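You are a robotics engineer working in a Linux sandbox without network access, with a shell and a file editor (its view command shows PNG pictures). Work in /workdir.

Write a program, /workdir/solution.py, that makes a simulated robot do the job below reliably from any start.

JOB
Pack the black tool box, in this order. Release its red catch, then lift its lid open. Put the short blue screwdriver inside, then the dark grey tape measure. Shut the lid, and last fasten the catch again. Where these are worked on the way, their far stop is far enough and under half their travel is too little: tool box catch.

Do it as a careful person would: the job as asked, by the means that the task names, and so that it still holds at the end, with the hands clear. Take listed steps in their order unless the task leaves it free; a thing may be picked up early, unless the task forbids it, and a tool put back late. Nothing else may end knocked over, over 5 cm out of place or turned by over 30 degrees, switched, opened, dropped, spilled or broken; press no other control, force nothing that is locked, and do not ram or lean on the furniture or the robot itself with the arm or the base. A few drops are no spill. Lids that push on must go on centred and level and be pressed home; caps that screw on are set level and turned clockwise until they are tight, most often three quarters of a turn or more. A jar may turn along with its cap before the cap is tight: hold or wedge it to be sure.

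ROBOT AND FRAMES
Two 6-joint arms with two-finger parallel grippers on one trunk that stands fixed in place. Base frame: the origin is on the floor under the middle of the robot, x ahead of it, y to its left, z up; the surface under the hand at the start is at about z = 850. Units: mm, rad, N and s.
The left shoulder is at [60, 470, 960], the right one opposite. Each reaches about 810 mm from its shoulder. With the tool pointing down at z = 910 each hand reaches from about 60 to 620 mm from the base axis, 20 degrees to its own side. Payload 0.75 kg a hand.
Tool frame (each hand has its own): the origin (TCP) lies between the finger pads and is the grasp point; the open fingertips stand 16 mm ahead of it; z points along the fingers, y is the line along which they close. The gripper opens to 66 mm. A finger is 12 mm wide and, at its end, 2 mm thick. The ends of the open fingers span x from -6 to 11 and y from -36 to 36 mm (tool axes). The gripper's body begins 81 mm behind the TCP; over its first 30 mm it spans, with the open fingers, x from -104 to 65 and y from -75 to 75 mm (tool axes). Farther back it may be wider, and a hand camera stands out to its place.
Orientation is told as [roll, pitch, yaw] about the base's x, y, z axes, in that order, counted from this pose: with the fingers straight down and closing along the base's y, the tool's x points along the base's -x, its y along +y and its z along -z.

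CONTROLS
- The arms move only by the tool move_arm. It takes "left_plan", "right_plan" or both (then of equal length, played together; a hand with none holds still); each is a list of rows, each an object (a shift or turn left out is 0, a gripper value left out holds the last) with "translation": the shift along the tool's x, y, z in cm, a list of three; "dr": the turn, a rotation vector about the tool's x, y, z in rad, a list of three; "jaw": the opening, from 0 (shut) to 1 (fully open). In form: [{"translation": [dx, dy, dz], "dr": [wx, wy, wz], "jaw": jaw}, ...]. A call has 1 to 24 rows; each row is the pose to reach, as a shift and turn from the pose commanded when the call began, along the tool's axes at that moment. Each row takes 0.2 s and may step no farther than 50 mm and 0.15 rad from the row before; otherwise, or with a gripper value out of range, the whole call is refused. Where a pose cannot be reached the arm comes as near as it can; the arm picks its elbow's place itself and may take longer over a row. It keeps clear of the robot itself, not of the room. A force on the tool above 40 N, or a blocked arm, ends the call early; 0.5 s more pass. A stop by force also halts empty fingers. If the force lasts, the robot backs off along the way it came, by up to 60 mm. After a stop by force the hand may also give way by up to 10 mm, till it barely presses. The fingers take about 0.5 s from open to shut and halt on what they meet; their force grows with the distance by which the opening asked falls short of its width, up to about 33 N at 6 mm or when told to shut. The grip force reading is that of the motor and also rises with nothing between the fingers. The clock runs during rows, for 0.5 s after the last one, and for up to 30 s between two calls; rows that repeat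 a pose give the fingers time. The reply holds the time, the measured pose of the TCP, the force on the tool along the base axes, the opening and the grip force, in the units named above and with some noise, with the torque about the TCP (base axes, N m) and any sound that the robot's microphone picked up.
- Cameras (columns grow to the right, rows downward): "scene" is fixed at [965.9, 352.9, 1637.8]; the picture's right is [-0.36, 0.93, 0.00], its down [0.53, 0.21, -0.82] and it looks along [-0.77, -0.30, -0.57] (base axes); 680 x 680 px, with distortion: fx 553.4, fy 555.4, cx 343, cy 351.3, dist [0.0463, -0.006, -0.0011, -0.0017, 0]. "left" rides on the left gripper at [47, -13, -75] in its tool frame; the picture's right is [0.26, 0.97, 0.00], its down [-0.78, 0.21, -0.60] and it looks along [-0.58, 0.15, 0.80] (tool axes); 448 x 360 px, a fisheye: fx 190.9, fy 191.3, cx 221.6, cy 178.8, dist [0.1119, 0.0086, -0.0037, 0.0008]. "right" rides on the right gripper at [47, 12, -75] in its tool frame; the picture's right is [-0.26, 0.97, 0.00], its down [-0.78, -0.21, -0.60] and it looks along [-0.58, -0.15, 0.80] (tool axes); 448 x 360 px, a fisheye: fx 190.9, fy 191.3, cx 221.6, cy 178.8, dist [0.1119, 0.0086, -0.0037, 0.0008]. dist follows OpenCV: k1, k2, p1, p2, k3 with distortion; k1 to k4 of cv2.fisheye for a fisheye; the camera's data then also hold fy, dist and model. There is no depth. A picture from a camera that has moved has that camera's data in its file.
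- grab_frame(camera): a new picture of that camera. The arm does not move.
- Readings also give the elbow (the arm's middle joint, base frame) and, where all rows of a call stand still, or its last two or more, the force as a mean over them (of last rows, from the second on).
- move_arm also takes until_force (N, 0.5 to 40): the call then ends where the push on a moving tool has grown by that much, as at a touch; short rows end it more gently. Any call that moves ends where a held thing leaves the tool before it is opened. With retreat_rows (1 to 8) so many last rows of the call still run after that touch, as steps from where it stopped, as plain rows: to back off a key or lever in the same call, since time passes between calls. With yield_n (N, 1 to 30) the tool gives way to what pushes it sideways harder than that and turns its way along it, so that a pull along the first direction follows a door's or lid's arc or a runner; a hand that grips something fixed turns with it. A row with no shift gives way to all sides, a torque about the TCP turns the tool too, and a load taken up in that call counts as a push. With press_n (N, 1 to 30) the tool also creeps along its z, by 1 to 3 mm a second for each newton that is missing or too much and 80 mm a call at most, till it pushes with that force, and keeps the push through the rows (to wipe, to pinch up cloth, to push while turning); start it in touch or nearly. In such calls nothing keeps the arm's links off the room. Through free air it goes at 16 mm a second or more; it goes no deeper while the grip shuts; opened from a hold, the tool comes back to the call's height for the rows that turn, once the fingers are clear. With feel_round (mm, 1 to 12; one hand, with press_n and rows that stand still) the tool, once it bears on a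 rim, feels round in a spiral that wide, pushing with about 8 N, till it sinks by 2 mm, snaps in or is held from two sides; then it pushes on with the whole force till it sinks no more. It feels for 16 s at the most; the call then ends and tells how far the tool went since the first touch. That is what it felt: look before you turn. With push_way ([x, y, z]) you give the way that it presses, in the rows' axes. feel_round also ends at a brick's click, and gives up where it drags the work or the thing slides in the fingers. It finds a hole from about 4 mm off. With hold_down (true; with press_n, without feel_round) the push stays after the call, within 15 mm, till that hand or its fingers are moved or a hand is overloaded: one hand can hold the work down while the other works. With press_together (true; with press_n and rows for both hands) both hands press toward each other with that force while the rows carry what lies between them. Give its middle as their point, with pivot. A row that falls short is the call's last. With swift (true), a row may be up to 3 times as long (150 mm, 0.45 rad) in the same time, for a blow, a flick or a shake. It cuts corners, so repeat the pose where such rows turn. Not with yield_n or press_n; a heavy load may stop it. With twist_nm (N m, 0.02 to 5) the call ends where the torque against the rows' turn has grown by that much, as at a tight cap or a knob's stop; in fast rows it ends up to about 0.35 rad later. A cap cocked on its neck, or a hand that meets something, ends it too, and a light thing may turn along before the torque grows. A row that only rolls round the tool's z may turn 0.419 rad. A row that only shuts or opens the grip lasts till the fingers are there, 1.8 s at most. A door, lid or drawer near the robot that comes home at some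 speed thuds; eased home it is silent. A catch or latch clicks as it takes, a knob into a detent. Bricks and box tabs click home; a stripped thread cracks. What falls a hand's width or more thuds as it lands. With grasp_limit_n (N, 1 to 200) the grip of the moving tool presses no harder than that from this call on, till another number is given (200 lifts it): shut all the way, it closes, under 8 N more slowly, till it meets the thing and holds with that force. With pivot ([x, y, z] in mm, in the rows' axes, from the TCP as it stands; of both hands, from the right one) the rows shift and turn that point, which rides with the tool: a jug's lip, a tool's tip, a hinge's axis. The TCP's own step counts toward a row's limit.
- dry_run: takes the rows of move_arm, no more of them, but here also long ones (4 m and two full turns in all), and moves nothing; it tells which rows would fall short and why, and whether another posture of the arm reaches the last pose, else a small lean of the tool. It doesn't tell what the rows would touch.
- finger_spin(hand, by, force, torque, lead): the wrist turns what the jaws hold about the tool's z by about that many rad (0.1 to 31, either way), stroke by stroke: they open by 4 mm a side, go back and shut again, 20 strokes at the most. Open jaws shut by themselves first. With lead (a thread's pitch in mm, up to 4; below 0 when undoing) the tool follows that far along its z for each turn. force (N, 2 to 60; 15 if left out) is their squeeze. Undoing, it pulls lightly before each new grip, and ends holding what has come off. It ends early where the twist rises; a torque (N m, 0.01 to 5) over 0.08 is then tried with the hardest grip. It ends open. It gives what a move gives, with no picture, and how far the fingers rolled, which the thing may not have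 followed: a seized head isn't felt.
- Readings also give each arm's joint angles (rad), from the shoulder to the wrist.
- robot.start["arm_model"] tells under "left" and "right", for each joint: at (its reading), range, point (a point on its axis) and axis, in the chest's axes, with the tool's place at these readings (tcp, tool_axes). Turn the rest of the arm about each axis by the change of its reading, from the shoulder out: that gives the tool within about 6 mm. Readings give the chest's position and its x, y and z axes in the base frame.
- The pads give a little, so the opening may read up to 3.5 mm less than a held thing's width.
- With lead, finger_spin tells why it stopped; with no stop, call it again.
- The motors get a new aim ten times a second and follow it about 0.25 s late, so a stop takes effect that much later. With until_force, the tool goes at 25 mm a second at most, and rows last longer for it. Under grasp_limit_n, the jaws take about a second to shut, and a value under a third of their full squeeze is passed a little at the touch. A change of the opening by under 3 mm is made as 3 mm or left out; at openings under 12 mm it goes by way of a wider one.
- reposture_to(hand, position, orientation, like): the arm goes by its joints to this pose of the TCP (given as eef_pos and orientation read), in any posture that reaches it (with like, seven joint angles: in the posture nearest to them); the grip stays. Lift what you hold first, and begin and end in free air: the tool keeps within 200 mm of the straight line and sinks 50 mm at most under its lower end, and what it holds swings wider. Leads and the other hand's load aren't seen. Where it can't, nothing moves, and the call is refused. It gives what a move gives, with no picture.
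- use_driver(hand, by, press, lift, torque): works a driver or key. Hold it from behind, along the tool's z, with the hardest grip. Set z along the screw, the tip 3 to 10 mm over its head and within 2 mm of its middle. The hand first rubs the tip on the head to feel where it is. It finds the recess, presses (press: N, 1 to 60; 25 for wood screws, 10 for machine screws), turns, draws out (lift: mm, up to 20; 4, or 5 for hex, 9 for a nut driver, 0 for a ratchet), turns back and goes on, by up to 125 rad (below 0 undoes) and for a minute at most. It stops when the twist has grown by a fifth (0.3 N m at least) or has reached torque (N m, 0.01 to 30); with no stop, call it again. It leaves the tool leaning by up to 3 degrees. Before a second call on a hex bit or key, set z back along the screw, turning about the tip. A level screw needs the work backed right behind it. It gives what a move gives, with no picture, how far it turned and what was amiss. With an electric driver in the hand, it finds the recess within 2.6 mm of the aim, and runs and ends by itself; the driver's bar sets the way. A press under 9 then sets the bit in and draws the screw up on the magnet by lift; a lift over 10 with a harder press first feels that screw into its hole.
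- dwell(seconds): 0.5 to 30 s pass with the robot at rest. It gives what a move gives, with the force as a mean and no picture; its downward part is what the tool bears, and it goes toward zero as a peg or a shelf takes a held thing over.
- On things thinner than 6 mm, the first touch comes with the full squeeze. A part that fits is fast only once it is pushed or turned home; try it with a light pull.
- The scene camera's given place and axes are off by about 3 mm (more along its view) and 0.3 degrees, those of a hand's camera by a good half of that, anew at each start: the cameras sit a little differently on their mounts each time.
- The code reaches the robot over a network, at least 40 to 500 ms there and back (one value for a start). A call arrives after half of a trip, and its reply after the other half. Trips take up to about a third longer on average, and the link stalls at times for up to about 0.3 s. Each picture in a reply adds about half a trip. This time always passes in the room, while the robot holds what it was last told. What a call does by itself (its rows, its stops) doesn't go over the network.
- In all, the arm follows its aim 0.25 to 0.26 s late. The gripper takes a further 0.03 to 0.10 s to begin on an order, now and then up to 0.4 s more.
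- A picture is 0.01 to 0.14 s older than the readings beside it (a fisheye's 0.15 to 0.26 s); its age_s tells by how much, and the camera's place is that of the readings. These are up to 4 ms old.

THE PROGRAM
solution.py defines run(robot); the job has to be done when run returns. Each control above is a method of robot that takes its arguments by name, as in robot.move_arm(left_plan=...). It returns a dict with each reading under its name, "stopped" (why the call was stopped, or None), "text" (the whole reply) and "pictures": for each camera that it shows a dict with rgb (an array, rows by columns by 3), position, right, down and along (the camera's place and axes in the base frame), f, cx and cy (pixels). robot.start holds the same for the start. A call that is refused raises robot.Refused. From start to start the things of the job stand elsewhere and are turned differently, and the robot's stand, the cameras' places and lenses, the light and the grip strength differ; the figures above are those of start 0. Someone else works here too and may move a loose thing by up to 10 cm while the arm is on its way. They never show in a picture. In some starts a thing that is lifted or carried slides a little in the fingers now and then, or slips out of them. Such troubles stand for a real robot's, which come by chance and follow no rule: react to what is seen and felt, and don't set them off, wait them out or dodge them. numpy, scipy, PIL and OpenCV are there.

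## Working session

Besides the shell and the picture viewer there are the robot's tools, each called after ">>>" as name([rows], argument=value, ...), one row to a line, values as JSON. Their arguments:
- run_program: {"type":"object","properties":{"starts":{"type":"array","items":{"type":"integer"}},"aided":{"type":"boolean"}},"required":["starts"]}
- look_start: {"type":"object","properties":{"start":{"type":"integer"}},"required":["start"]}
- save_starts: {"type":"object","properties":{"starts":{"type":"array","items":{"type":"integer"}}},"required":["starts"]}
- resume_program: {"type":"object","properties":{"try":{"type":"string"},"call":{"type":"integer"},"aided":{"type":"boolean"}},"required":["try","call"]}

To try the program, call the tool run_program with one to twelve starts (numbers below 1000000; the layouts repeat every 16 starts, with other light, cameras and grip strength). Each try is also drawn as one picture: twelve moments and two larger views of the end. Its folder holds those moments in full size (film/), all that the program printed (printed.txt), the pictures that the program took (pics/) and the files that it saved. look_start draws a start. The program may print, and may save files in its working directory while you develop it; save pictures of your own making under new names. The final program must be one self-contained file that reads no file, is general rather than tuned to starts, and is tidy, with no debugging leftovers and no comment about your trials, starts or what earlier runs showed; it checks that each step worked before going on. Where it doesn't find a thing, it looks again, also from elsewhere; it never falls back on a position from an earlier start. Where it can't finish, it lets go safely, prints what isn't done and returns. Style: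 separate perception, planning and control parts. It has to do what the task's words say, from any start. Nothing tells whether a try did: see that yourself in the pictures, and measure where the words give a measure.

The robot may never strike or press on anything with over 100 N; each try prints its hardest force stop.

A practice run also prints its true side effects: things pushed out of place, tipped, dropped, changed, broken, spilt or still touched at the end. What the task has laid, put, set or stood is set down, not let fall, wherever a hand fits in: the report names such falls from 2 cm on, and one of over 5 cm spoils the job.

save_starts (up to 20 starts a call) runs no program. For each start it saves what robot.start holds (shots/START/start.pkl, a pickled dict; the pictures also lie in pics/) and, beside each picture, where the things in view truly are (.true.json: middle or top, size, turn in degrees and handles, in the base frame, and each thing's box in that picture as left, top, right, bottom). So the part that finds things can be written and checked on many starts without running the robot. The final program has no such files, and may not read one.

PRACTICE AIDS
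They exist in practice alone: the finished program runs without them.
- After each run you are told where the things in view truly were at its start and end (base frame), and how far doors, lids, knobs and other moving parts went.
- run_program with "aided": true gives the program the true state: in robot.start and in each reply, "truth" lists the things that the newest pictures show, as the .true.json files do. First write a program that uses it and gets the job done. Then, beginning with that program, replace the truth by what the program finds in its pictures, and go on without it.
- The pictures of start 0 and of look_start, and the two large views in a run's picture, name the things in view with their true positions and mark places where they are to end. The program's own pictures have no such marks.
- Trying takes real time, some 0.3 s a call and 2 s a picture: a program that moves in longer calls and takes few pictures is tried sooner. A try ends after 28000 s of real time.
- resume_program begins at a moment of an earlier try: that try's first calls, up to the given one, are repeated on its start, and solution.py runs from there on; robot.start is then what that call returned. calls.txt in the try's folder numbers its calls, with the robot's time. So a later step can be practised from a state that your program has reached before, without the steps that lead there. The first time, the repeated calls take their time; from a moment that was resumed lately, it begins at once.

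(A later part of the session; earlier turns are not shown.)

```bash
cd /workdir/dev && ls -la && wc -l p*.py && cat build.sh && cat p1_geometry.py p2a_camera.py
```

```text
total 376
drwxr-xr-x 2 agent agent  4096 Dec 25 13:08 .
drwxr-xr-x 8 agent agent  4096 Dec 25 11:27 ..
-rw-r--r-- 1 agent agent 85523 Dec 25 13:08 S.py
-rwxr-xr-x 1 agent agent   166 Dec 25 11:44 build.sh
-rw-r--r-- 1 agent agent 81596 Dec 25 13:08 core.py
-rw-r--r-- 1 agent agent  1867 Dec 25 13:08 dbg.py
-rw-r--r-- 1 agent agent  3927 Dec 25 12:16 devutil.py
-rw-r--r-- 1 agent agent   951 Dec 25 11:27 e1.py
-rw-r--r-- 1 agent agent  1507 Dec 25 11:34 e2.py
-rw-r--r-- 1 agent agent   838 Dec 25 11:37 e3.py
-rw-r--r-- 1 agent agent   594 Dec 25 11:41 e4.py
-rw-r--r-- 1 agent agent  2110 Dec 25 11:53 e5.py
-rw-r--r-- 1 agent agent  4363 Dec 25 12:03 e6.py
-rw-r--r-- 1 agent agent  1705 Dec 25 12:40 f1.py
-rw-r--r-- 1 agent agent   832 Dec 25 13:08 f2.py
-rw-r--r-- 1 agent agent  4491 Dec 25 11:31 fit.py
-rw-r--r-- 1 agent agent  1004 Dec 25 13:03 fr.py
-rw-r--r-- 1 agent agent   767 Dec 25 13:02 hd.py
-rw-r--r-- 1 agent agent  1169 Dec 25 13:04 hl.py
-rw-r--r-- 1 agent agent   759 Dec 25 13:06 it.py
-rw-r--r-- 1 agent agent  4154 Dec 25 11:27 lib.py
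-rwxr-xr-x 1 agent agent    99 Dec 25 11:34 mk.sh
-rw-r--r-- 1 agent agent  7546 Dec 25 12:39 p1_geometry.py
-rw-r--r-- 1 agent agent  5427 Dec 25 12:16 p2a_camera.py
-rw-r--r-- 1 agent agent 13922 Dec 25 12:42 p2b_world.py
-rw-r--r-- 1 agent agent  9324 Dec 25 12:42 p2c_things.py
-rw-r--r-- 1 agent agent  9576 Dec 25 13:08 p3a_planning.py
-rw-r--r-- 1 agent agent  5714 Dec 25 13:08 p3b_strokes.py
-rw-r--r-- 1 agent agent  6686 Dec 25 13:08 p4_control.py
-rw-r--r-- 1 agent agent  7085 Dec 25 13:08 p5_rig.py
-rw-r--r-- 1 agent agent 16316 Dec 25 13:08 p6_job.py
-rw-r--r-- 1 agent agent  4571 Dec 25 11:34 rig.py
-rw-r--r-- 1 agent agent  1034 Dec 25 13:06 rim.py
-rw-r--r-- 1 agent agent   383 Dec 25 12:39 t.py
-rw-r--r-- 1 agent agent  1335 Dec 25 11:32 t2.py
-rw-r--r-- 1 agent agent  1368 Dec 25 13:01 tl.py
  205 p1_geometry.py
  108 p2a_camera.py
  266 p2b_world.py
  171 p2c_things.py
  173 p3a_planning.py
  118 p3b_strokes.py
  153 p4_control.py
  150 p5_rig.py
  372 p6_job.py
 1716 total
#!/bin/bash
cd /workdir/dev
cat p[0-9]*.py > core.py
cat core.py devutil.py > S.py
if [ -n "$1" ]; then cat S.py "$@" | grep -v '^from S import' > ../solution.py; fi
"""Pack the tool box: release the catch, open the lid, stow the screwdriver and the
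tape measure, shut the lid and fasten the catch.

Parts: geometry, perception, planning, control, and the job that ties them together.
Lengths are in mm, angles in rad, and a pose is a 4 x 4 matrix.
"""
from collections import namedtuple
from functools import cached_property
from itertools import chain, product

import cv2
import numpy as np
from scipy import ndimage
from scipy.spatial.transform import Rotation

rad = np.radians
X, Y, Z = np.eye(3)
HANDS = ("left", "right")


def other(hand):
    return HANDS[hand == "left"]


def side_of(hand):
    return 1 if hand == "left" else -1


class Trouble(Exception):
    """A step could not be done or could not be confirmed."""


# ======================================================================================
# Geometry
# ======================================================================================

def unit(v):
    return np.asarray(v, float) / np.linalg.norm(v, axis=-1, keepdims=True)


def turn(axis, angle):
    """Rotation matrix about a unit axis; an array of angles gives a stack of them."""
    k = np.cross(np.eye(3), axis)
    angle = np.asarray(angle, float)[..., None, None]
    return np.eye(3) + np.sin(angle) * k + (1 - np.cos(angle)) * (k @ k)


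def pose(axes=np.eye(3), origin=(0, 0, 0)):
    T = np.zeros(np.shape(axes)[:-2] + (4, 4))
    T[..., :3, :3], T[..., :3, 3], T[..., 3, 3] = axes, origin, 1
    return T


def shift(*by):
    return pose(origin=np.ravel(by))


def inverse(T):
    return np.linalg.inv(T)


def place(T, points):
    return np.asarray(points, float) @ T[:3, :3].T + T[:3, 3]


def about(axis, point, angle):
    R = turn(axis, angle)
    return pose(R, point - R @ point)


def aimed(z, x):
    """Axes with z as given and x as near to the given direction as it can be."""
    z = unit(z)
    x = unit(x - z * np.dot(x, z))
    return np.stack([x, np.cross(z, x), z], 1)


DOWN = turn(Y, np.pi)


def rotvec(R):
    return Rotation.from_matrix(R).as_rotvec()


def apart(A, B):
    """Distance and angle between two poses."""
    return np.linalg.norm(A[:3, 3] - B[:3, 3]), np.linalg.norm(rotvec(A[:3, :3].T @ B[:3, :3]))


def line(A, B, step=10.0):
    """Poses along the straight way from A (left out) to B."""
    spin, way = rotvec(A[:3, :3].T @ B[:3, :3]), B[:3, 3] - A[:3, 3]
    n = int(max(np.linalg.norm(way) / step, np.linalg.norm(spin) / 0.05)) + 1
    return [pose(A[:3, :3] @ Rotation.from_rotvec(spin * t).as_matrix(), A[:3, 3] + way * t)
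            for t in np.arange(1, n + 1) / n]


class Block:
    """A cuboid between two corners, in some frame."""

    def __init__(self, low, high, frame=np.eye(4)):
        low, high = np.minimum(low, high), np.maximum(low, high)
        self.frame, self.half = frame @ shift((low + high) / 2), (high - low) / 2

    def local(self, points):
        return (points - self.frame[:3, 3]) @ self.frame[:3, :3]

    def corners(self):
        return place(self.frame, (np.indices((2, 2, 2)).reshape(3, -1).T * 2 - 1) * self.half)

    def distance(self, points):
        """How far points lie outside the block; below 0 inside."""
        axes, flat = self.frame[:3, :3].T, np.reshape(points, (-1, 3)).T
        d = np.abs(axes @ flat - axes @ self.frame[:3, 3:]) - self.half[:, None]
        outside = np.maximum(d, 0)
        distance = np.sqrt(np.einsum("ij,ij->j", outside, outside)) + np.minimum(d.max(0), 0)
        return distance.reshape(np.shape(points)[:-1])

    def hides(self, eye, points):
        """Whether the sight line from the eye to each point passes through the block."""
        start = self.local(eye)
        way = self.local(points) - start + 1e-9
        a, b = (-(self.half - 0.3) - start) / way, (self.half - 0.3 - start) / way
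        enter, leave = np.minimum(a, b).max(-1), np.maximum(a, b).min(-1)
        return (enter < leave) & (enter < 1) & (leave > 0)


# The tool box, in its own frame: origin under its middle, x out through the front, z up.
BENCH_Z = 850.0
BOX_HALF_DEPTH, BOX_HALF_LENGTH, BOX_RIM, BOX_TOP, BOX_WALL = 100.0, 200.0, 120.0, 148.0, 3.0
LID_HINGE, LID_STOP = np.array([-104.0, 0, 119]), rad(105)
HANDLE_Z, HANDLE_HALF_LENGTH, HANDLE_RADIUS = 184.0, 60.0, 6.0
CATCH_PIVOT, CATCH_STOP = np.array([100.0, 0, 89]), rad(70)
TAB_LOW, TAB_HIGH = np.array([112.0, -19, 106]), np.array([135.0, -13, 132])


def lid_turn(angle):
    return about(-Y, LID_HINGE, angle)


def catch_turn(angle):
    return about(X, CATCH_PIVOT, angle)


def box_walls(frame=np.eye(4)):
    d, l, w = BOX_HALF_DEPTH, BOX_HALF_LENGTH, BOX_WALL
    return ([Block([s * d, -l, 0], [s * (d - w), l, BOX_RIM], frame) for s in (1, -1)]
            + [Block([-d, s * l, 0], [d, s * (l - w), BOX_RIM], frame) for s in (1, -1)])


def box_block(bottom, top, frame=np.eye(4)):
    return Block([-BOX_HALF_DEPTH, -BOX_HALF_LENGTH, bottom], [BOX_HALF_DEPTH, BOX_HALF_LENGTH, top], frame)


class Kinematics:
    """One arm: pan, shoulder, elbow, forearm roll, wrist pitch and wrist roll.

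    Pan and both rolls count counter-clockwise for either arm.
    """

    MOVING = [0, 1, 3, 4, 5, 6]

    def __init__(self, hand, start):
        model = start["arm_model"][hand]
        chest = pose(np.transpose(start["chest axes"]), start["chest position"])
        point, axis = np.array(model["point"]), np.array(model["axis"])
        self.hand = hand
        self.shoulder = place(chest, point[1])
        upper, fore = point[3] - point[1], point[5] - point[3]
        self.lengths = np.linalg.norm([upper, fore, model["tcp"] - point[5]], axis=1)
        self.signs = np.sign([axis[0, 2], 1, 1, axis[4] @ fore, 1, axis[6] @ np.array(model["tool_axes"])[2]])
        self.crank = np.arctan2(upper @ np.cross(axis[1], Z), upper[2]) - model["at"][1]
        limits = np.sort(np.array(model["range"])[self.MOVING] * self.signs[:, None], 1)
        self.low, self.high = limits.T

    def read(self, reply):
        return np.array(reply[self.hand + "_joint angles"])[self.MOVING] * self.signs

    def links(self, q):
        """Elbow, wrist and tool pose for one posture or a stack of them."""
        q = np.asarray(q)
        pan = turn(Z, q[..., 0])
        elbow = self.shoulder + (pan @ turn(Y, q[..., 1] + self.crank))[..., 2] * self.lengths[0]
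        fore = pan @ turn(Y, q[..., 1] + q[..., 2])
        wrist = elbow + fore[..., 2] * self.lengths[1]
        axes = fore @ turn(Z, q[..., 3]) @ turn(Y, q[..., 4]) @ turn(Z, q[..., 5])
        return elbow, wrist, pose(axes, wrist + axes[..., 2] * self.lengths[2])

    def tool(self, q):
        return self.links(q)[2]

    def posture(self, T):
        """Joint angles for tool poses, elbow up and wrist bent forward; NaN out of reach."""
        upper, fore, hand = self.lengths
        w = T[..., :3, 3] - hand * T[..., :3, 2] - self.shoulder
        d = np.linalg.norm(w, axis=-1)
        d = np.where(d < upper + fore - 0.1, d, np.nan)
        pan, lean = np.arctan2(w[..., 1], w[..., 0]), np.arctan2(np.hypot(w[..., 0], w[..., 1]), w[..., 2])
        first = lean - np.arccos((upper ** 2 + d ** 2 - fore ** 2) / (2 * upper * d)) - self.crank
        second = lean + np.arccos((fore ** 2 + d ** 2 - upper ** 2) / (2 * fore * d))
        M = np.swapaxes(turn(Z, pan) @ turn(Y, second), -1, -2) @ T[..., :3, :3]
        return np.stack([pan, first, second - first, np.arctan2(M[..., 1, 2], M[..., 0, 2]),
                         np.arccos(np.clip(M[..., 2, 2], -1, 1)), np.arctan2(M[..., 2, 1], -M[..., 2, 0])], -1)


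# ======================================================================================
# Perception: pictures
# ======================================================================================

def finger_outline(gap, side):
    """Corners of one finger's hull in the tool frame."""
    rings = [(16, -3, 9, 0, 2.5), (-15, -12, 18, 0, 15), (-45, -21, 27, 3, 27), (-60, -25, 31, 4, 28),
             (-80, -20, 26, 4, 28)]
    return np.array([[x, side * (gap / 2 + y), z] for z, x0, x1, y0, y1 in rings
                     for x in (x0, x1) for y in (y0, y1)], float)


class View:
    """A picture with its lens and nominal place, the state of the arm that carries the camera,
    and blocks that stand for the arms in the way."""

    def __init__(self, name, picture, screens=(), tool=None, q=None, gap=None):
        self.name, self.lens, self.screens, self.q = name, picture, screens, q
        self.frame = pose(np.stack([picture[k] for k in ("right", "down", "along")], 1), picture["position"])
        self.rgb = np.asarray(picture["rgb"], np.float32)
        height, width = self.rgb.shape[:2]
        self.usable = np.zeros((height, width), np.uint8)
        self.usable[2:-2, 2:-2] = 1
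        self.mount = None if tool is None else inverse(tool) @ self.frame
        if tool is not None:
            self._mask_hand(gap)
        self._slopes = {}

    def _mask_hand(self, gap):
        """Leaves out the fingers, the gripper's body and the fisheye's dark corners."""
        rows, cols = np.indices(self.usable.shape)
        rays = self.rays(np.stack([cols, rows], -1))
        hidden = (rays[..., 2] < np.cos(rad(61.5))) | (rays @ self.mount[2, :3] < 0.17)
        hidden = hidden.astype(np.uint8)
        for side in (1, -1):
            corners = finger_outline(gap, side)
            for ring in range(0, len(corners) - 4, 4):
                hull = self.project(place(inverse(self.mount), corners[ring:ring + 8]))
                cv2.fillConvexPoly(hidden, cv2.convexHull(np.round(hull).astype(np.int32)), 1)
        self.usable[cv2.dilate(hidden, np.ones((9, 9), np.uint8)) > 0] = 0

    def project(self, points):
        """Pixels of points given in the camera's frame."""
        x, y, z = np.moveaxis(points, -1, 0)
        k = self.lens["dist"]
        if self.lens["model"] == "fisheye":
            r = np.hypot(x, y) + 1e-9
            t = np.minimum(np.arctan2(r, z), 1.7)
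            scale = t * np.polyval([k[3], k[2], k[1], k[0], 1], t * t) / r
            a, b = x * scale, y * scale
        else:
            x, y = x / np.maximum(z, 1), y / np.maximum(z, 1)
            r2 = np.minimum(x * x + y * y, 2)
            scale = np.polyval([k[4], k[1], k[0], 1], r2)
            a = x * scale + 2 * k[2] * x * y + k[3] * (r2 + 2 * x * x)
            b = y * scale + k[2] * (r2 + 2 * y * y) + 2 * k[3] * x * y
        return np.stack([self.lens["f"] * a + self.lens["cx"], self.lens["fy"] * b + self.lens["cy"]], -1)

    def rays(self, pixels):
        """Unit directions of pixels in the camera's frame."""
        focal, k = np.array([self.lens["f"], self.lens["fy"]]), self.lens["dist"]
        flat = (np.asarray(pixels, float) - [self.lens["cx"], self.lens["cy"]]) / focal
        if self.lens["model"] == "fisheye":
            r = np.linalg.norm(flat, axis=-1, keepdims=True) + 1e-9
            table = np.linspace(0, 1.7, 400)
            t = np.interp(r, table * np.polyval([k[3], k[2], k[1], k[0], 1], table ** 2), table)
            return np.concatenate([flat * np.sin(t) / r, np.cos(t)], -1)
        ray = np.concatenate([flat, np.ones(flat.shape[:-1] + (1,))], -1)
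        for _ in range(6):
            ray[..., :2] += (pixels - self.project(ray)) / focal
        return unit(ray)

    def channel(self, kind):
        """Log brightness or redness, both nearly free of exposure."""
        r, g, b = np.moveaxis(self.rgb, -1, 0)
        if kind == "red":
            return np.clip((r - np.maximum(g, 0.9 * b)) / (r + 40), 0, 0.3) * 3
        return np.log((r + g + b) / 3 + 20)

    def slopes(self, kind):
        if kind not in self._slopes:
            image = self.channel(kind)
            self._slopes[kind] = [ndimage.gaussian_filter(image, 1.0, order=o) * self.usable for o in ((0, 1), (1, 0))]
        return self._slopes[kind]

    @cached_property
    def colours(self):
        """How far each pixel looks blue, olive, red and dark, from 0 to 1, with the colour cast taken out."""
        smooth = ndimage.gaussian_filter(self.rgb, (0.6, 0.6, 0))
        grey, warmth = smooth.mean(2), np.log((smooth[..., 0] + 10) / (smooth[..., 2] + 10))
        clipped = smooth.max(2) > 240
        sound = (grey > 12) & ~clipped
        low, high, bench = np.percentile(grey[sound], [30, 70, 85])
        neutrals = [sound & (grey <= low), sound & (grey >= high)]
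        warmth -= np.interp(grey, [np.median(grey[n]) for n in neutrals], [np.median(warmth[n]) for n in neutrals])
        return {"blue": ramp(warmth, -0.18, -0.36), "red": ramp(self.channel("red"), 0.15, 0.55),
                "olive": ramp(warmth, 0.06, 0.15) * ramp(warmth, 0.6, 0.45) * ramp(grey, 190, 160),
                "dark": ramp(grey / max(bench, 160), 0.75, 0.55)}


def ramp(values, none, full):
    return np.clip((values - none) / (full - none), 0, 1)


def sample(image, pixels):
    return ndimage.map_coordinates(image, [pixels[..., 1], pixels[..., 0]], order=1, cval=0, output=float)
```

```bash
cd /workdir/dev && cat p2b_world.py
```

```text
# ======================================================================================
# Perception: where the box is, and where the hands truly are
# ======================================================================================

BODY, LID, CATCH = range(3)
Marks = namedtuple("Marks", "point along outward part")


def block_edges(block, eye, part, outline_only=False):
    """Points on the edges of a block that face the eye; outward is set on its outline."""
    marks, axes = [], block.frame[:3, :3].T
    for a in range(3):
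        b, c = (a + 1) % 3, (a + 2) % 3
        for first, second in [(s * axes[b], t * axes[c]) for s in (1, -1) for t in (1, -1)]:
            middle = block.frame[:3, 3] + first * block.half[b] + second * block.half[c]
            facing = [(eye - middle) @ normal > 0 for normal in (first, second)]
            if not any(facing) or (outline_only and all(facing)):
                continue
            steps = np.arange(-block.half[a] + 2, block.half[a] - 1, 2.0)
            outward = 0 * first if all(facing) else first + second
            marks += [(middle + axes[a] * s, axes[a], outward, part) for s in steps]
    return marks


def rod_edges(start, end, radius, eye, part):
    along = unit(np.subtract(end, start))
    side = unit(np.cross(along, eye - start))
    return [(start + along * s + side * radius * k, along, 0 * side, part)
            for k in (1, -1) for s in np.arange(0, np.linalg.norm(np.subtract(end, start)), 2.0)]


def part_frames(lid, catch):
    return np.stack([np.eye(4), lid_turn(lid), catch_turn(catch)])


def box_marks(eye, lid, catch, with_tab=True):
    """The box's edges that can be seen from the eye, each in the frame of its own part."""
    frames = part_frames(lid, catch)
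    lid_eye, catch_eye = (place(inverse(frames[part]), eye) for part in (LID, CATCH))
    if lid < rad(2):
        solids = [box_block(0, BOX_TOP)]
        marks = block_edges(solids[0], eye, BODY)
    else:
        solids = [box_block(0, BOX_RIM), box_block(BOX_RIM, BOX_TOP, frames[LID])]
        marks = block_edges(solids[0], eye, BODY) + block_edges(box_block(BOX_RIM, BOX_TOP), lid_eye, LID)
    end, bend = HANDLE_HALF_LENGTH, 14
    marks += rod_edges(np.array([0, bend - end, HANDLE_Z]), [0, end - bend, HANDLE_Z], HANDLE_RADIUS, lid_eye, LID)
    for y in (end, -end):
        marks += rod_edges(np.array([0, y, BOX_TOP + 3]), [0, y, HANDLE_Z - bend], HANDLE_RADIUS, lid_eye, LID)
    if with_tab:
        marks += block_edges(Block(TAB_LOW, TAB_HIGH), catch_eye, CATCH, outline_only=True)
    marks = Marks(*map(np.array, zip(*marks)))
    points = carried(frames, marks.part, marks.point)
    return pick(marks, ~np.any([solid.hides(eye, points) for solid in solids], 0))


def pick(marks, which):
    return Marks(*(field[which] for field in marks))


def carried(frames, part, points):
    return np.einsum("nij,nj->ni", frames[part, :3, :3], points) + frames[part, :3, 3]


def edge_candidates(view, pixels, normal, darker_inside, red, reach, count=8):
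    """For each mark, the strongest picture edges across it: their offsets and weights."""
    offsets = np.arange(-reach, reach + 0.25, 0.5)
    probe = pixels[:, None] + offsets[:, None] * normal[:, None]
    gx, gy = (sample(g, probe) for g in view.slopes("grey"))
    if red.any():
        gx[red], gy[red] = (-sample(g, probe[red]) for g in view.slopes("red"))
    signed = gx * normal[:, :1] + gy * normal[:, 1:]
    across, along = np.abs(signed), np.abs(gx * normal[:, 1:] - gy * normal[:, :1])
    before, after = np.roll(across, 1, 1), np.roll(across, -1, 1)
    peak = (across > before) & (across >= after) & (across > 0.012)
    peak[:, [0, -1]] = False
    weight = peak * across / (across + 0.03) * np.clip(1 - (2 * along / (across + 1e-6)) ** 2, 0, 1)
    weight *= np.where(darker_inside[:, None] & (signed < 0), np.where(red, 0, 0.6)[:, None], 1)
    exact = offsets + 0.25 * (after - before) / np.maximum(2 * across - after - before, 1e-9)
    best = np.argsort(-weight, 1)[:, :count]
    return np.take_along_axis(exact, best, 1), np.take_along_axis(weight, best, 1)


def best_alignment(slope, offset, weight, worth, prior, reach, tries, spread):
    """The step, in units of the prior's deviation, that lays most marks on picture edges.

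    slope gives each mark's motion in pixels per unit step. Many random steps are scored,
    and the best are refined under a tolerance that narrows.
    """
    grid, rows = np.arange(-reach, reach + 0.25, 0.5), np.arange(len(slope))
    rng, size = np.random.default_rng(0), slope.shape[1]
    steps = np.vstack([np.zeros((1, size)), rng.normal(size=(tries, size)) * spread])

    def cells(steps):
        return np.clip(np.round((steps @ slope.T + reach) * 2).astype(int), 0, len(grid) - 1)

    for tolerance, keep in ((5, 200), (3, 100), (2, 40), (1.2, 10), (1, 1)) if tries else ((1.2, 1),):
        tolerance = min(tolerance, reach / 4 + 0.3)
        pull = weight[:, :, None] * np.exp(-0.5 * ((offset[:, :, None] - grid) / tolerance) ** 2)
        target, pull = np.take_along_axis(offset, pull.argmax(1), 1), pull.max(1)
        pull[:, [0, -1]] = 0
        score = pull[rows, cells(steps)] @ worth - 0.5 * ((steps + prior) ** 2).sum(1)
        steps = steps[np.argsort(-score)[:keep]]
        for _ in range(4):
            at = cells(steps)
            w = pull[rows, at] * worth / tolerance ** 2
            information = (slope.T * w[:, None, :]) @ slope + np.eye(size)
            steps = np.linalg.solve(information, ((w * target[rows, at]) @ slope - prior)[..., None])[..., 0]
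    return steps[0], information[0], pull[rows, cells(steps)][0]


Fit = namedtuple("Fit", "state spread share score surprise")


class World:
    """A Kalman estimate of the box's pose, its lid and catch angles, the offsets between each
    arm's joint readings and its true joint angles, and the error of each camera's mount."""

    BOX, LID_ANGLE, CATCH_ANGLE = slice(0, 4), 4, 5
    OFFSETS = {"left": slice(6, 12), "right": slice(12, 18)}
    MOUNTS = {"left": slice(18, 24), "right": slice(24, 30), "scene": slice(30, 36)}

    def __init__(self, kinematics):
        self.kinematics = kinematics
        self.state, self.spread = np.zeros(36), np.zeros((36, 36))
        self.assume(self.BOX, [0, 0, BENCH_Z, 0], [1, 1, 1, 1])
        self.assume(self.LID_ANGLE, 0, 1e-4)
        self.assume(self.CATCH_ANGLE, 0, rad(1))
        self.assume(self.MOUNTS["scene"], 0, [4, 4, 6] + [rad(0.35)] * 3)
        for hand in HANDS:
            self.assume(self.MOUNTS[hand], 0, [1, 1, 1.5] + [rad(0.2)] * 3)
            self.spread[self.OFFSETS[hand], self.OFFSETS[hand]] = self._offset_prior(kinematics[hand])

    @staticmethod
    def _offset_prior(kinematics):
        """Joint offsets may turn the hand by degrees, but shift a hanging tool only a little."""
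        q = rad([0, 0, 90, 0, 90, 0])
        slope = (kinematics.tool(q + 1e-4 * np.eye(6))[:, :3, 3] - kinematics.tool(q)[:3, 3]).T / 1e-4
        return inverse(np.diag(rad([2, 1.5, 1.5, 5, 3, 3]) ** -2.0) + slope.T @ slope / 8.0 ** 2)

    def assume(self, where, value, deviation):
        """Sets part of the state afresh."""
        index = np.atleast_1d(np.arange(len(self.state))[where])
        self.state[index] = value
        self.spread[index, :] = self.spread[:, index] = 0
        self.spread[index, index] = np.square(deviation)

    def loosen(self, where, deviation):
        index = np.atleast_1d(np.arange(len(self.state))[where])
        self.spread[index, index] += np.square(deviation)

    def box(self, state=None):
        x, y, z, yaw = (self.state if state is None else state)[self.BOX]
        return pose(turn(Z, yaw), [x, y, z])

    @property
    def lid(self):
        return self.state[self.LID_ANGLE]

    @property
    def catch(self):
        return self.state[self.CATCH_ANGLE]

    def offsets(self, hand):
        return self.state[self.OFFSETS[hand]]

    def camera(self, view, state=None):
        """The true pose of a view's camera."""
        state = self.state if state is None else state
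        error = state[self.MOUNTS[view.name]]
        frame = view.frame
        if view.name in HANDS:
            frame = self.kinematics[view.name].tool(view.q + state[self.OFFSETS[view.name]]) @ view.mount
        return frame @ pose(Rotation.from_rotvec(error[3:]).as_matrix(), error[:3])

    def box_to_camera(self, view, state=None):
        return inverse(self.camera(view, state)) @ self.box(state)

    def _pixels(self, view, state, part, points):
        frames = self.box_to_camera(view, state) @ part_frames(state[self.LID_ANGLE], state[self.CATCH_ANGLE])
        return view.project(carried(frames, part, points))

    def _measure(self, view, state, reach, with_tab):
        """The marks in one view, evenly spaced in the picture, and the edges found across them."""
        eye = inverse(self.box_to_camera(view, state))[:3, 3]
        marks = box_marks(eye, state[self.LID_ANGLE], state[self.CATCH_ANGLE], with_tab)
        pixels, ahead, outside = (self._pixels(view, state, marks.part, marks.point + step)
                                  for step in (0, marks.along, marks.outward))
        stride = 2 * np.linalg.norm(ahead - pixels, axis=1)
        keep = np.diff(np.floor(np.cumsum(stride) / 4), prepend=0) > 0
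        near = cv2.dilate(view.usable, np.ones((reach, reach), np.uint8)) if reach > 20 else view.usable
        keep &= sample(near, pixels) > 0.99
        points = carried(self.box(state) @ part_frames(state[self.LID_ANGLE], state[self.CATCH_ANGLE]), marks.part, marks.point)
        for screen in view.screens:
            keep &= ~screen.hides(view.frame[:3, 3], points)
        marks, pixels = pick(marks, keep), pixels[keep]
        normal = unit((ahead[keep] - pixels)[:, ::-1] * [1, -1])
        side = ((outside[keep] - pixels) * normal).sum(1)
        normal[side < 0] *= -1
        return marks, pixels, normal, edge_candidates(view, pixels, normal, side != 0, marks.part == CATCH, reach)

    def fit(self, views, with_tab=True, tries=4000):
        """Aligns the box's model with the edges in the views; None if too little of it shows."""
        used = np.zeros(len(self.state), bool)
        used[:6] = True
        for view in views:
            used[self.MOUNTS[view.name]] = True
            if view.name in HANDS:
                used[self.OFFSETS[view.name]] = True
        root = np.linalg.cholesky(self.spread[np.ix_(used, used)])
        basis = np.linalg.solve(root, self.spread[used]).T
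        total = np.zeros(used.sum())
        for reach, count, spread in ((44, tries, 1.0), (12, tries // 4, 0.25), (5, 0, 0), (4, 0, 0)):
            state, found = self.state + basis @ total, []
            for view in views:
                marks, pixels, normal, (offset, weight) = self._measure(view, state, reach, with_tab)
                slope = [((self._pixels(view, state + 0.01 * b, marks.part, marks.point) - pixels) * normal).sum(1)
                         for b in basis.T]
                found.append((100 * np.transpose(slope), offset, weight, np.where(marks.part == CATCH, 1.5, 0.5)))
            slope, offset, weight, worth = map(np.concatenate, zip(*found))
            if len(slope) < 30:
                return None
            step, information, hit = best_alignment(slope, offset, weight, worth, total, reach, count, spread)
            total = total + step
        spread = self.spread - basis @ (np.eye(len(total)) - inverse(information)) @ basis.T
        return Fit(self.state + basis @ total, spread, np.mean(hit > 0.15), hit @ worth, np.linalg.norm(total))

    def accept(self, fit):
        self.state, self.spread = fit.state.copy(), fit.spread.copy()

    def agreement(self, view, state, tolerance=3.0, with_tab=False):
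        """How many of the model's marks lie near a picture edge, and how many are in view."""
        offset, weight = self._measure(view, state, int(2 * tolerance + 1), with_tab)[3]
        return (weight * np.exp(-0.5 * (offset / tolerance) ** 2)).max(1, initial=0).sum(), len(weight)

    def on_level(self, view, pixels, z):
        """Where the sight lines of pixels meet the level plane at height z."""
        camera = self.camera(view)
        rays = view.rays(pixels) @ camera[:3, :3].T
        return camera[:3, 3] + rays * (z - camera[2, 3]) / np.minimum(rays[..., 2:], -1e-6)

    def find_box(self, view):
        """Searches a view for the box: where it was last seen, and with every red spot tried as the
        catch's tab and the box turned every way about it."""
        labels, count = ndimage.label((ndimage.gaussian_filter(view.channel("red"), 0.7) > 0.5) & (view.usable > 0))
        tab = place(catch_turn(self.catch), (TAB_LOW + TAB_HIGH) / 2)
        guesses = [(np.inf, self.state[self.BOX].copy())]
        for label in range(1, count + 1):
            pixels = np.argwhere(labels == label)[:, ::-1]
            spot = self.on_level(view, pixels.mean(0), BENCH_Z + tab[2])
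            area = len(pixels) * (np.linalg.norm(spot - view.frame[:3, 3]) / view.lens["f"]) ** 2
            r, g, b = view.rgb[labels == label].mean(0)
            if not (40 < area < 1500 and 0 < spot[0] < 750 and abs(spot[1]) < 450 and g - b < 0.4 * (r - g)):
                continue
            for yaw in rad(np.arange(-180, 180, 3.0)):
                state = self.state.copy()
                state[self.BOX] = [*(spot - turn(Z, yaw) @ tab)[:2], BENCH_Z, yaw]
                guesses.append((self.agreement(view, state, 4.0)[0], state[self.BOX]))
        before, fits = Fit(self.state.copy(), self.spread.copy(), 0, 0, 0), []
        for _, guess in sorted(guesses, key=lambda g: -g[0])[:6]:
            self.assume(self.BOX, guess, [10, 10, 1, rad(3)])
            fits.append(self.fit([view], tries=1000))
            self.accept(before)
        return max(filter(None, fits), key=lambda fit: fit.score, default=None)
```

```bash
cd /workdir/dev && cat p2c_things.py
```

```text
# ======================================================================================
# Perception: the loose things and the catch, by laying painted models over the picture
# ======================================================================================

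Part = namedtuple("Part", "points paint")
Grip = namedtuple("Grip", "pick hold cost")
Shape = namedtuple("Shape", "parts width grips")
Item = namedtuple("Item", "name hand colour patch shapes")
Sighting = namedtuple("Sighting", "frame shape quality visible")


def ring(count=12):
    angles = np.arange(count) * 2 * np.pi / count
    return np.stack([np.cos(angles), np.sin(angles)], 1)


def turned_part(profile, height, paint):
    """A body of revolution round a level axis along x, from its (x, radius) profile."""
    return Part(np.array([[x, r * c, height + r * s] for x, r in profile for c, s in ring()]), paint)


def slab_part(outline, faces, paint):
    """An upright slab from its (x, z) outline and the y of its two faces."""
    return Part(np.array([[x, y, z] for x, z in outline for y in faces]), paint)


def grips_across(point, pitches, cost=0.0, rolls=(0, -12, 12, -24, 24), rise=0.0):
    """Grips across a thing's x axis: the tool's pose in the thing's frame as the fingers close,
    and its pose once the thing has rolled square between them. rise keeps the fingertips off the ground."""
    grips = []
    for roll, pitch, flip in product(rad(rolls), rad(pitches), (0, np.pi)):
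        hold = pose(turn(Y, pitch) @ turn(Z, flip) @ DOWN, point) @ shift(0, 0, -rise * (1 + 4 * abs(roll)))
        grips.append(Grip(about(X, point, roll) @ hold, hold, cost + (roll / rad(12)) ** 2 + (pitch / rad(25)) ** 2))
    return grips


def screwdriver():
    """Its frame lies on the ground under the handle's thickest part, with x toward the tip."""
    axis = 16.5
    parts = [turned_part([(-20, 7), (-17, 13), (-12, 16.5)], axis, "blue"),
             turned_part([(-12, 16.7), (8, 16.7), (21, 13)], axis, "rubber"),
             turned_part([(21, 12.5), (33, 12.5)], axis, "blue"), turned_part([(60, 2.5), (73, 2)], axis, "tip")]
    grips = grips_across(axis * Z, (0, -20, 20, -40, 40), rise=4.4)
    return Item("screwdriver", "left", "blue", 1200, [Shape(parts, 33.0, grips)])


def tape_measure():
    """Its frame lies on the ground under its middle; it stands on edge or lies on either face."""
    outline = np.vstack([ring(20) * 33.5 + [-2, 33.5], [[35, 0], [35, 22], [-16, 0]]])
    label = ring() * 24 + [-2, 33.5]
    parts = [slab_part(outline, (-14.5, 14.5), "olive"), slab_part(label, (-16, -15), "bright"),
             slab_part(label, (15, 16), "bright"), slab_part([(12, 66), (15, 68), (29, 54), (27, 51)], (-8, 8), "bright")]
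    pitches = (0, -15, 15, -30, 30, -45, 45)
    shapes = [Shape(parts, 32.0, grips_across(42 * Z, pitches, rolls=(0,)) + grips_across(52 * Z, pitches, cost=0.5))]
    for side in (1, -1):
        laid = pose(turn(X, side * np.pi / 2), [0, side * 33.5, 16])
        grips = grips_across(21 * Z - 14 * X, (0,), rolls=(0,))
        shapes.append(Shape([Part(place(laid, part.points), part.paint) for part in parts], 61.0, grips))
    return Item("tape measure", "right", "olive", 8000, shapes)


def shape_points(shape):
    return np.vstack([part.points for part in shape.parts])


class Canvas:
    """Scores painted models against one view: each paint earns where the picture bears it out."""

    def __init__(self, view, camera, colour, hidden=None):
        self.view, self.to_camera, seen = view, inverse(camera), view.colours
        own, dark = seen[colour], seen["dark"]
        gains = {"none": (0, 0 * own), "surround": (0, -own), colour: (1, 2 * own - 1), "bright": (0.2, 0.2 - own),
                 "rubber": (0.3, 0.6 * dark - 0.3 - own), "tip": (0.5, dark - ndimage.uniform_filter(dark, 15))}
        self.usable = view.usable > 0 if hidden is None else (view.usable > 0) & ~hidden
        self.index = {paint: k for k, paint in enumerate(gains)}
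        self.most = np.array([most for most, _ in gains.values()])
        self.gains = np.stack([gain * self.usable for _, gain in gains.values()], -1)

    def score(self, parts, frame):
        """What the model earns, the most that its visible part could earn, and the most of the whole."""
        seen = [place(self.to_camera @ frame, part.points) for part in parts]
        hulls = np.split(self.view.project(np.vstack(seen)), np.cumsum([len(points) for points in seen])[:-1])
        border = 4 * self.view.lens["f"] / np.linalg.norm(seen[0].mean(0))
        low, high = np.floor(np.vstack(hulls).min(0) - border).astype(int), np.ceil(np.vstack(hulls).max(0) + border).astype(int)
        first, last = np.maximum(low, 0), np.minimum(high, self.usable.shape[::-1])
        if (last <= first).any() or (high - low).max() > 500:
            return 0.0, 0.0, 1.0
        paints = np.zeros((high - low)[::-1], np.uint8)
        hulls = [cv2.convexHull(np.round((hull - low) * 16).astype(np.int32)) for hull in hulls]
        cv2.polylines(paints, hulls, True, self.index["surround"], int(2 * border) + 1, shift=4)
        for k in np.argsort([-np.linalg.norm(points.mean(0)) for points in seen]):
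            cv2.fillConvexPoly(paints, hulls[k], self.index[parts[k].paint], shift=4)
        window = np.s_[first[1]:last[1], first[0]:last[0]]
        inside = paints[first[1] - low[1]:last[1] - low[1], first[0] - low[0]:last[0] - low[0]]
        earned = np.take_along_axis(self.gains[window], inside[..., None], 2).sum()
        return earned, self.most[inside][self.usable[window]].sum(), self.most[paints].sum()


def ground_frame(x, y, yaw):
    return pose(turn(Z, yaw), [x, y, BENCH_Z])


def climb(score, start):
    """Pattern search over x, y and yaw."""
    best, value, steps = start, score(start), np.diag([6, 6, rad(10)])
    for _ in range(40):
        tried = [best + step for step in (*steps, *-steps)]
        values = [score(t) for t in tried]
        if max(values) > value:
            best, value = tried[np.argmax(values)], max(values)
        elif steps[0, 0] < 1:
            break
        else:
            steps = steps / 2
    return value, best


def hidden_by_box(world, view, height):
    """The pixels whose sight lines meet the box or an arm before they sink to a height."""
    rows, cols = np.indices(view.usable.shape)[:, ::4, ::4]
    points = world.on_level(view, np.stack([cols, rows], -1) + 1.5, BENCH_Z + height)
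    blocks = [*box_walls(world.box()), box_block(BOX_RIM, BOX_TOP, world.box() @ lid_turn(world.lid)), *view.screens]
    hidden = np.any([block.hides(world.camera(view)[:3, 3], points) for block in blocks], 0)
    return hidden.repeat(4, 0).repeat(4, 1)[:view.usable.shape[0], :view.usable.shape[1]]


def sightings(world, view, item):
    """Every place on the bench or in the box where the item's model fits the view, the best first."""
    camera, height = world.camera(view), shape_points(item.shapes[0])[:, 2].max() / 2
    canvas = Canvas(view, camera, item.colour, hidden_by_box(world, view, height))
    labels, count = ndimage.label((view.colours[item.colour] > 0.5) & canvas.usable)
    found = []
    for label in 1 + np.flatnonzero(np.bincount(labels.ravel())[1:] > 8):
        pixels = np.argwhere(labels == label)[:, ::-1]
        spot = world.on_level(view, pixels.mean(0), BENCH_Z + height)
        distance = np.linalg.norm(spot - camera[:3, 3])
        area = len(pixels) * (distance / view.lens["f"]) ** 2
        steep = camera[2, 3] - spot[2] > 0.45 * distance
        if not (steep and item.patch / 25 < area < item.patch and 120 < spot[0] < 700 and abs(spot[1]) < 750):
            continue
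        for shape in item.shapes:
            def score(at):
                return canvas.score(shape.parts, ground_frame(*at))[0]

            anchors = [part.points.mean(0) for part in shape.parts if part.paint == item.colour]
            starts = [np.r_[(spot - turn(Z, yaw) @ anchor)[:2], yaw] for anchor in anchors for yaw in rad(np.arange(0, 360, 20))]
            at = max((climb(score, start) for start in sorted(starts, key=score)[-3:]), key=lambda c: c[0])[1]
            earned, visible, whole = canvas.score(shape.parts, ground_frame(*at))
            found.append(Sighting(ground_frame(*at), shape, earned / max(visible, 1), visible / whole))
    return sorted((s for s in found if s.quality > 0.3 and s.visible > 0.45), key=lambda s: -s.quality * s.visible)


def seen_again(found, earlier):
    """The best of the sightings if it shows the thing lying as it did earlier, else None."""
    for sighting in found[:1]:
        distance, angle = apart(sighting.frame, earlier.frame)
        if sighting.shape is earlier.shape and distance < 20 and angle < rad(25):
            return sighting
    return None


def catch_angle(world, view):
    """The catch's angle by its red tab; None if the view doesn't show it."""
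    canvas, tab = Canvas(view, world.camera(view), "red"), [Part(Block(TAB_LOW, TAB_HIGH).corners(), "red")]
    angles = np.arange(-rad(8), CATCH_STOP + rad(8), rad(1))
    scores = np.array([canvas.score(tab, world.box() @ catch_turn(angle)) for angle in angles])
    best = scores[:, 0].argmax()
    earned, visible, whole = scores[best]
    return angles[best] if earned > 0.3 * visible and visible > 0.4 * whole else None
```

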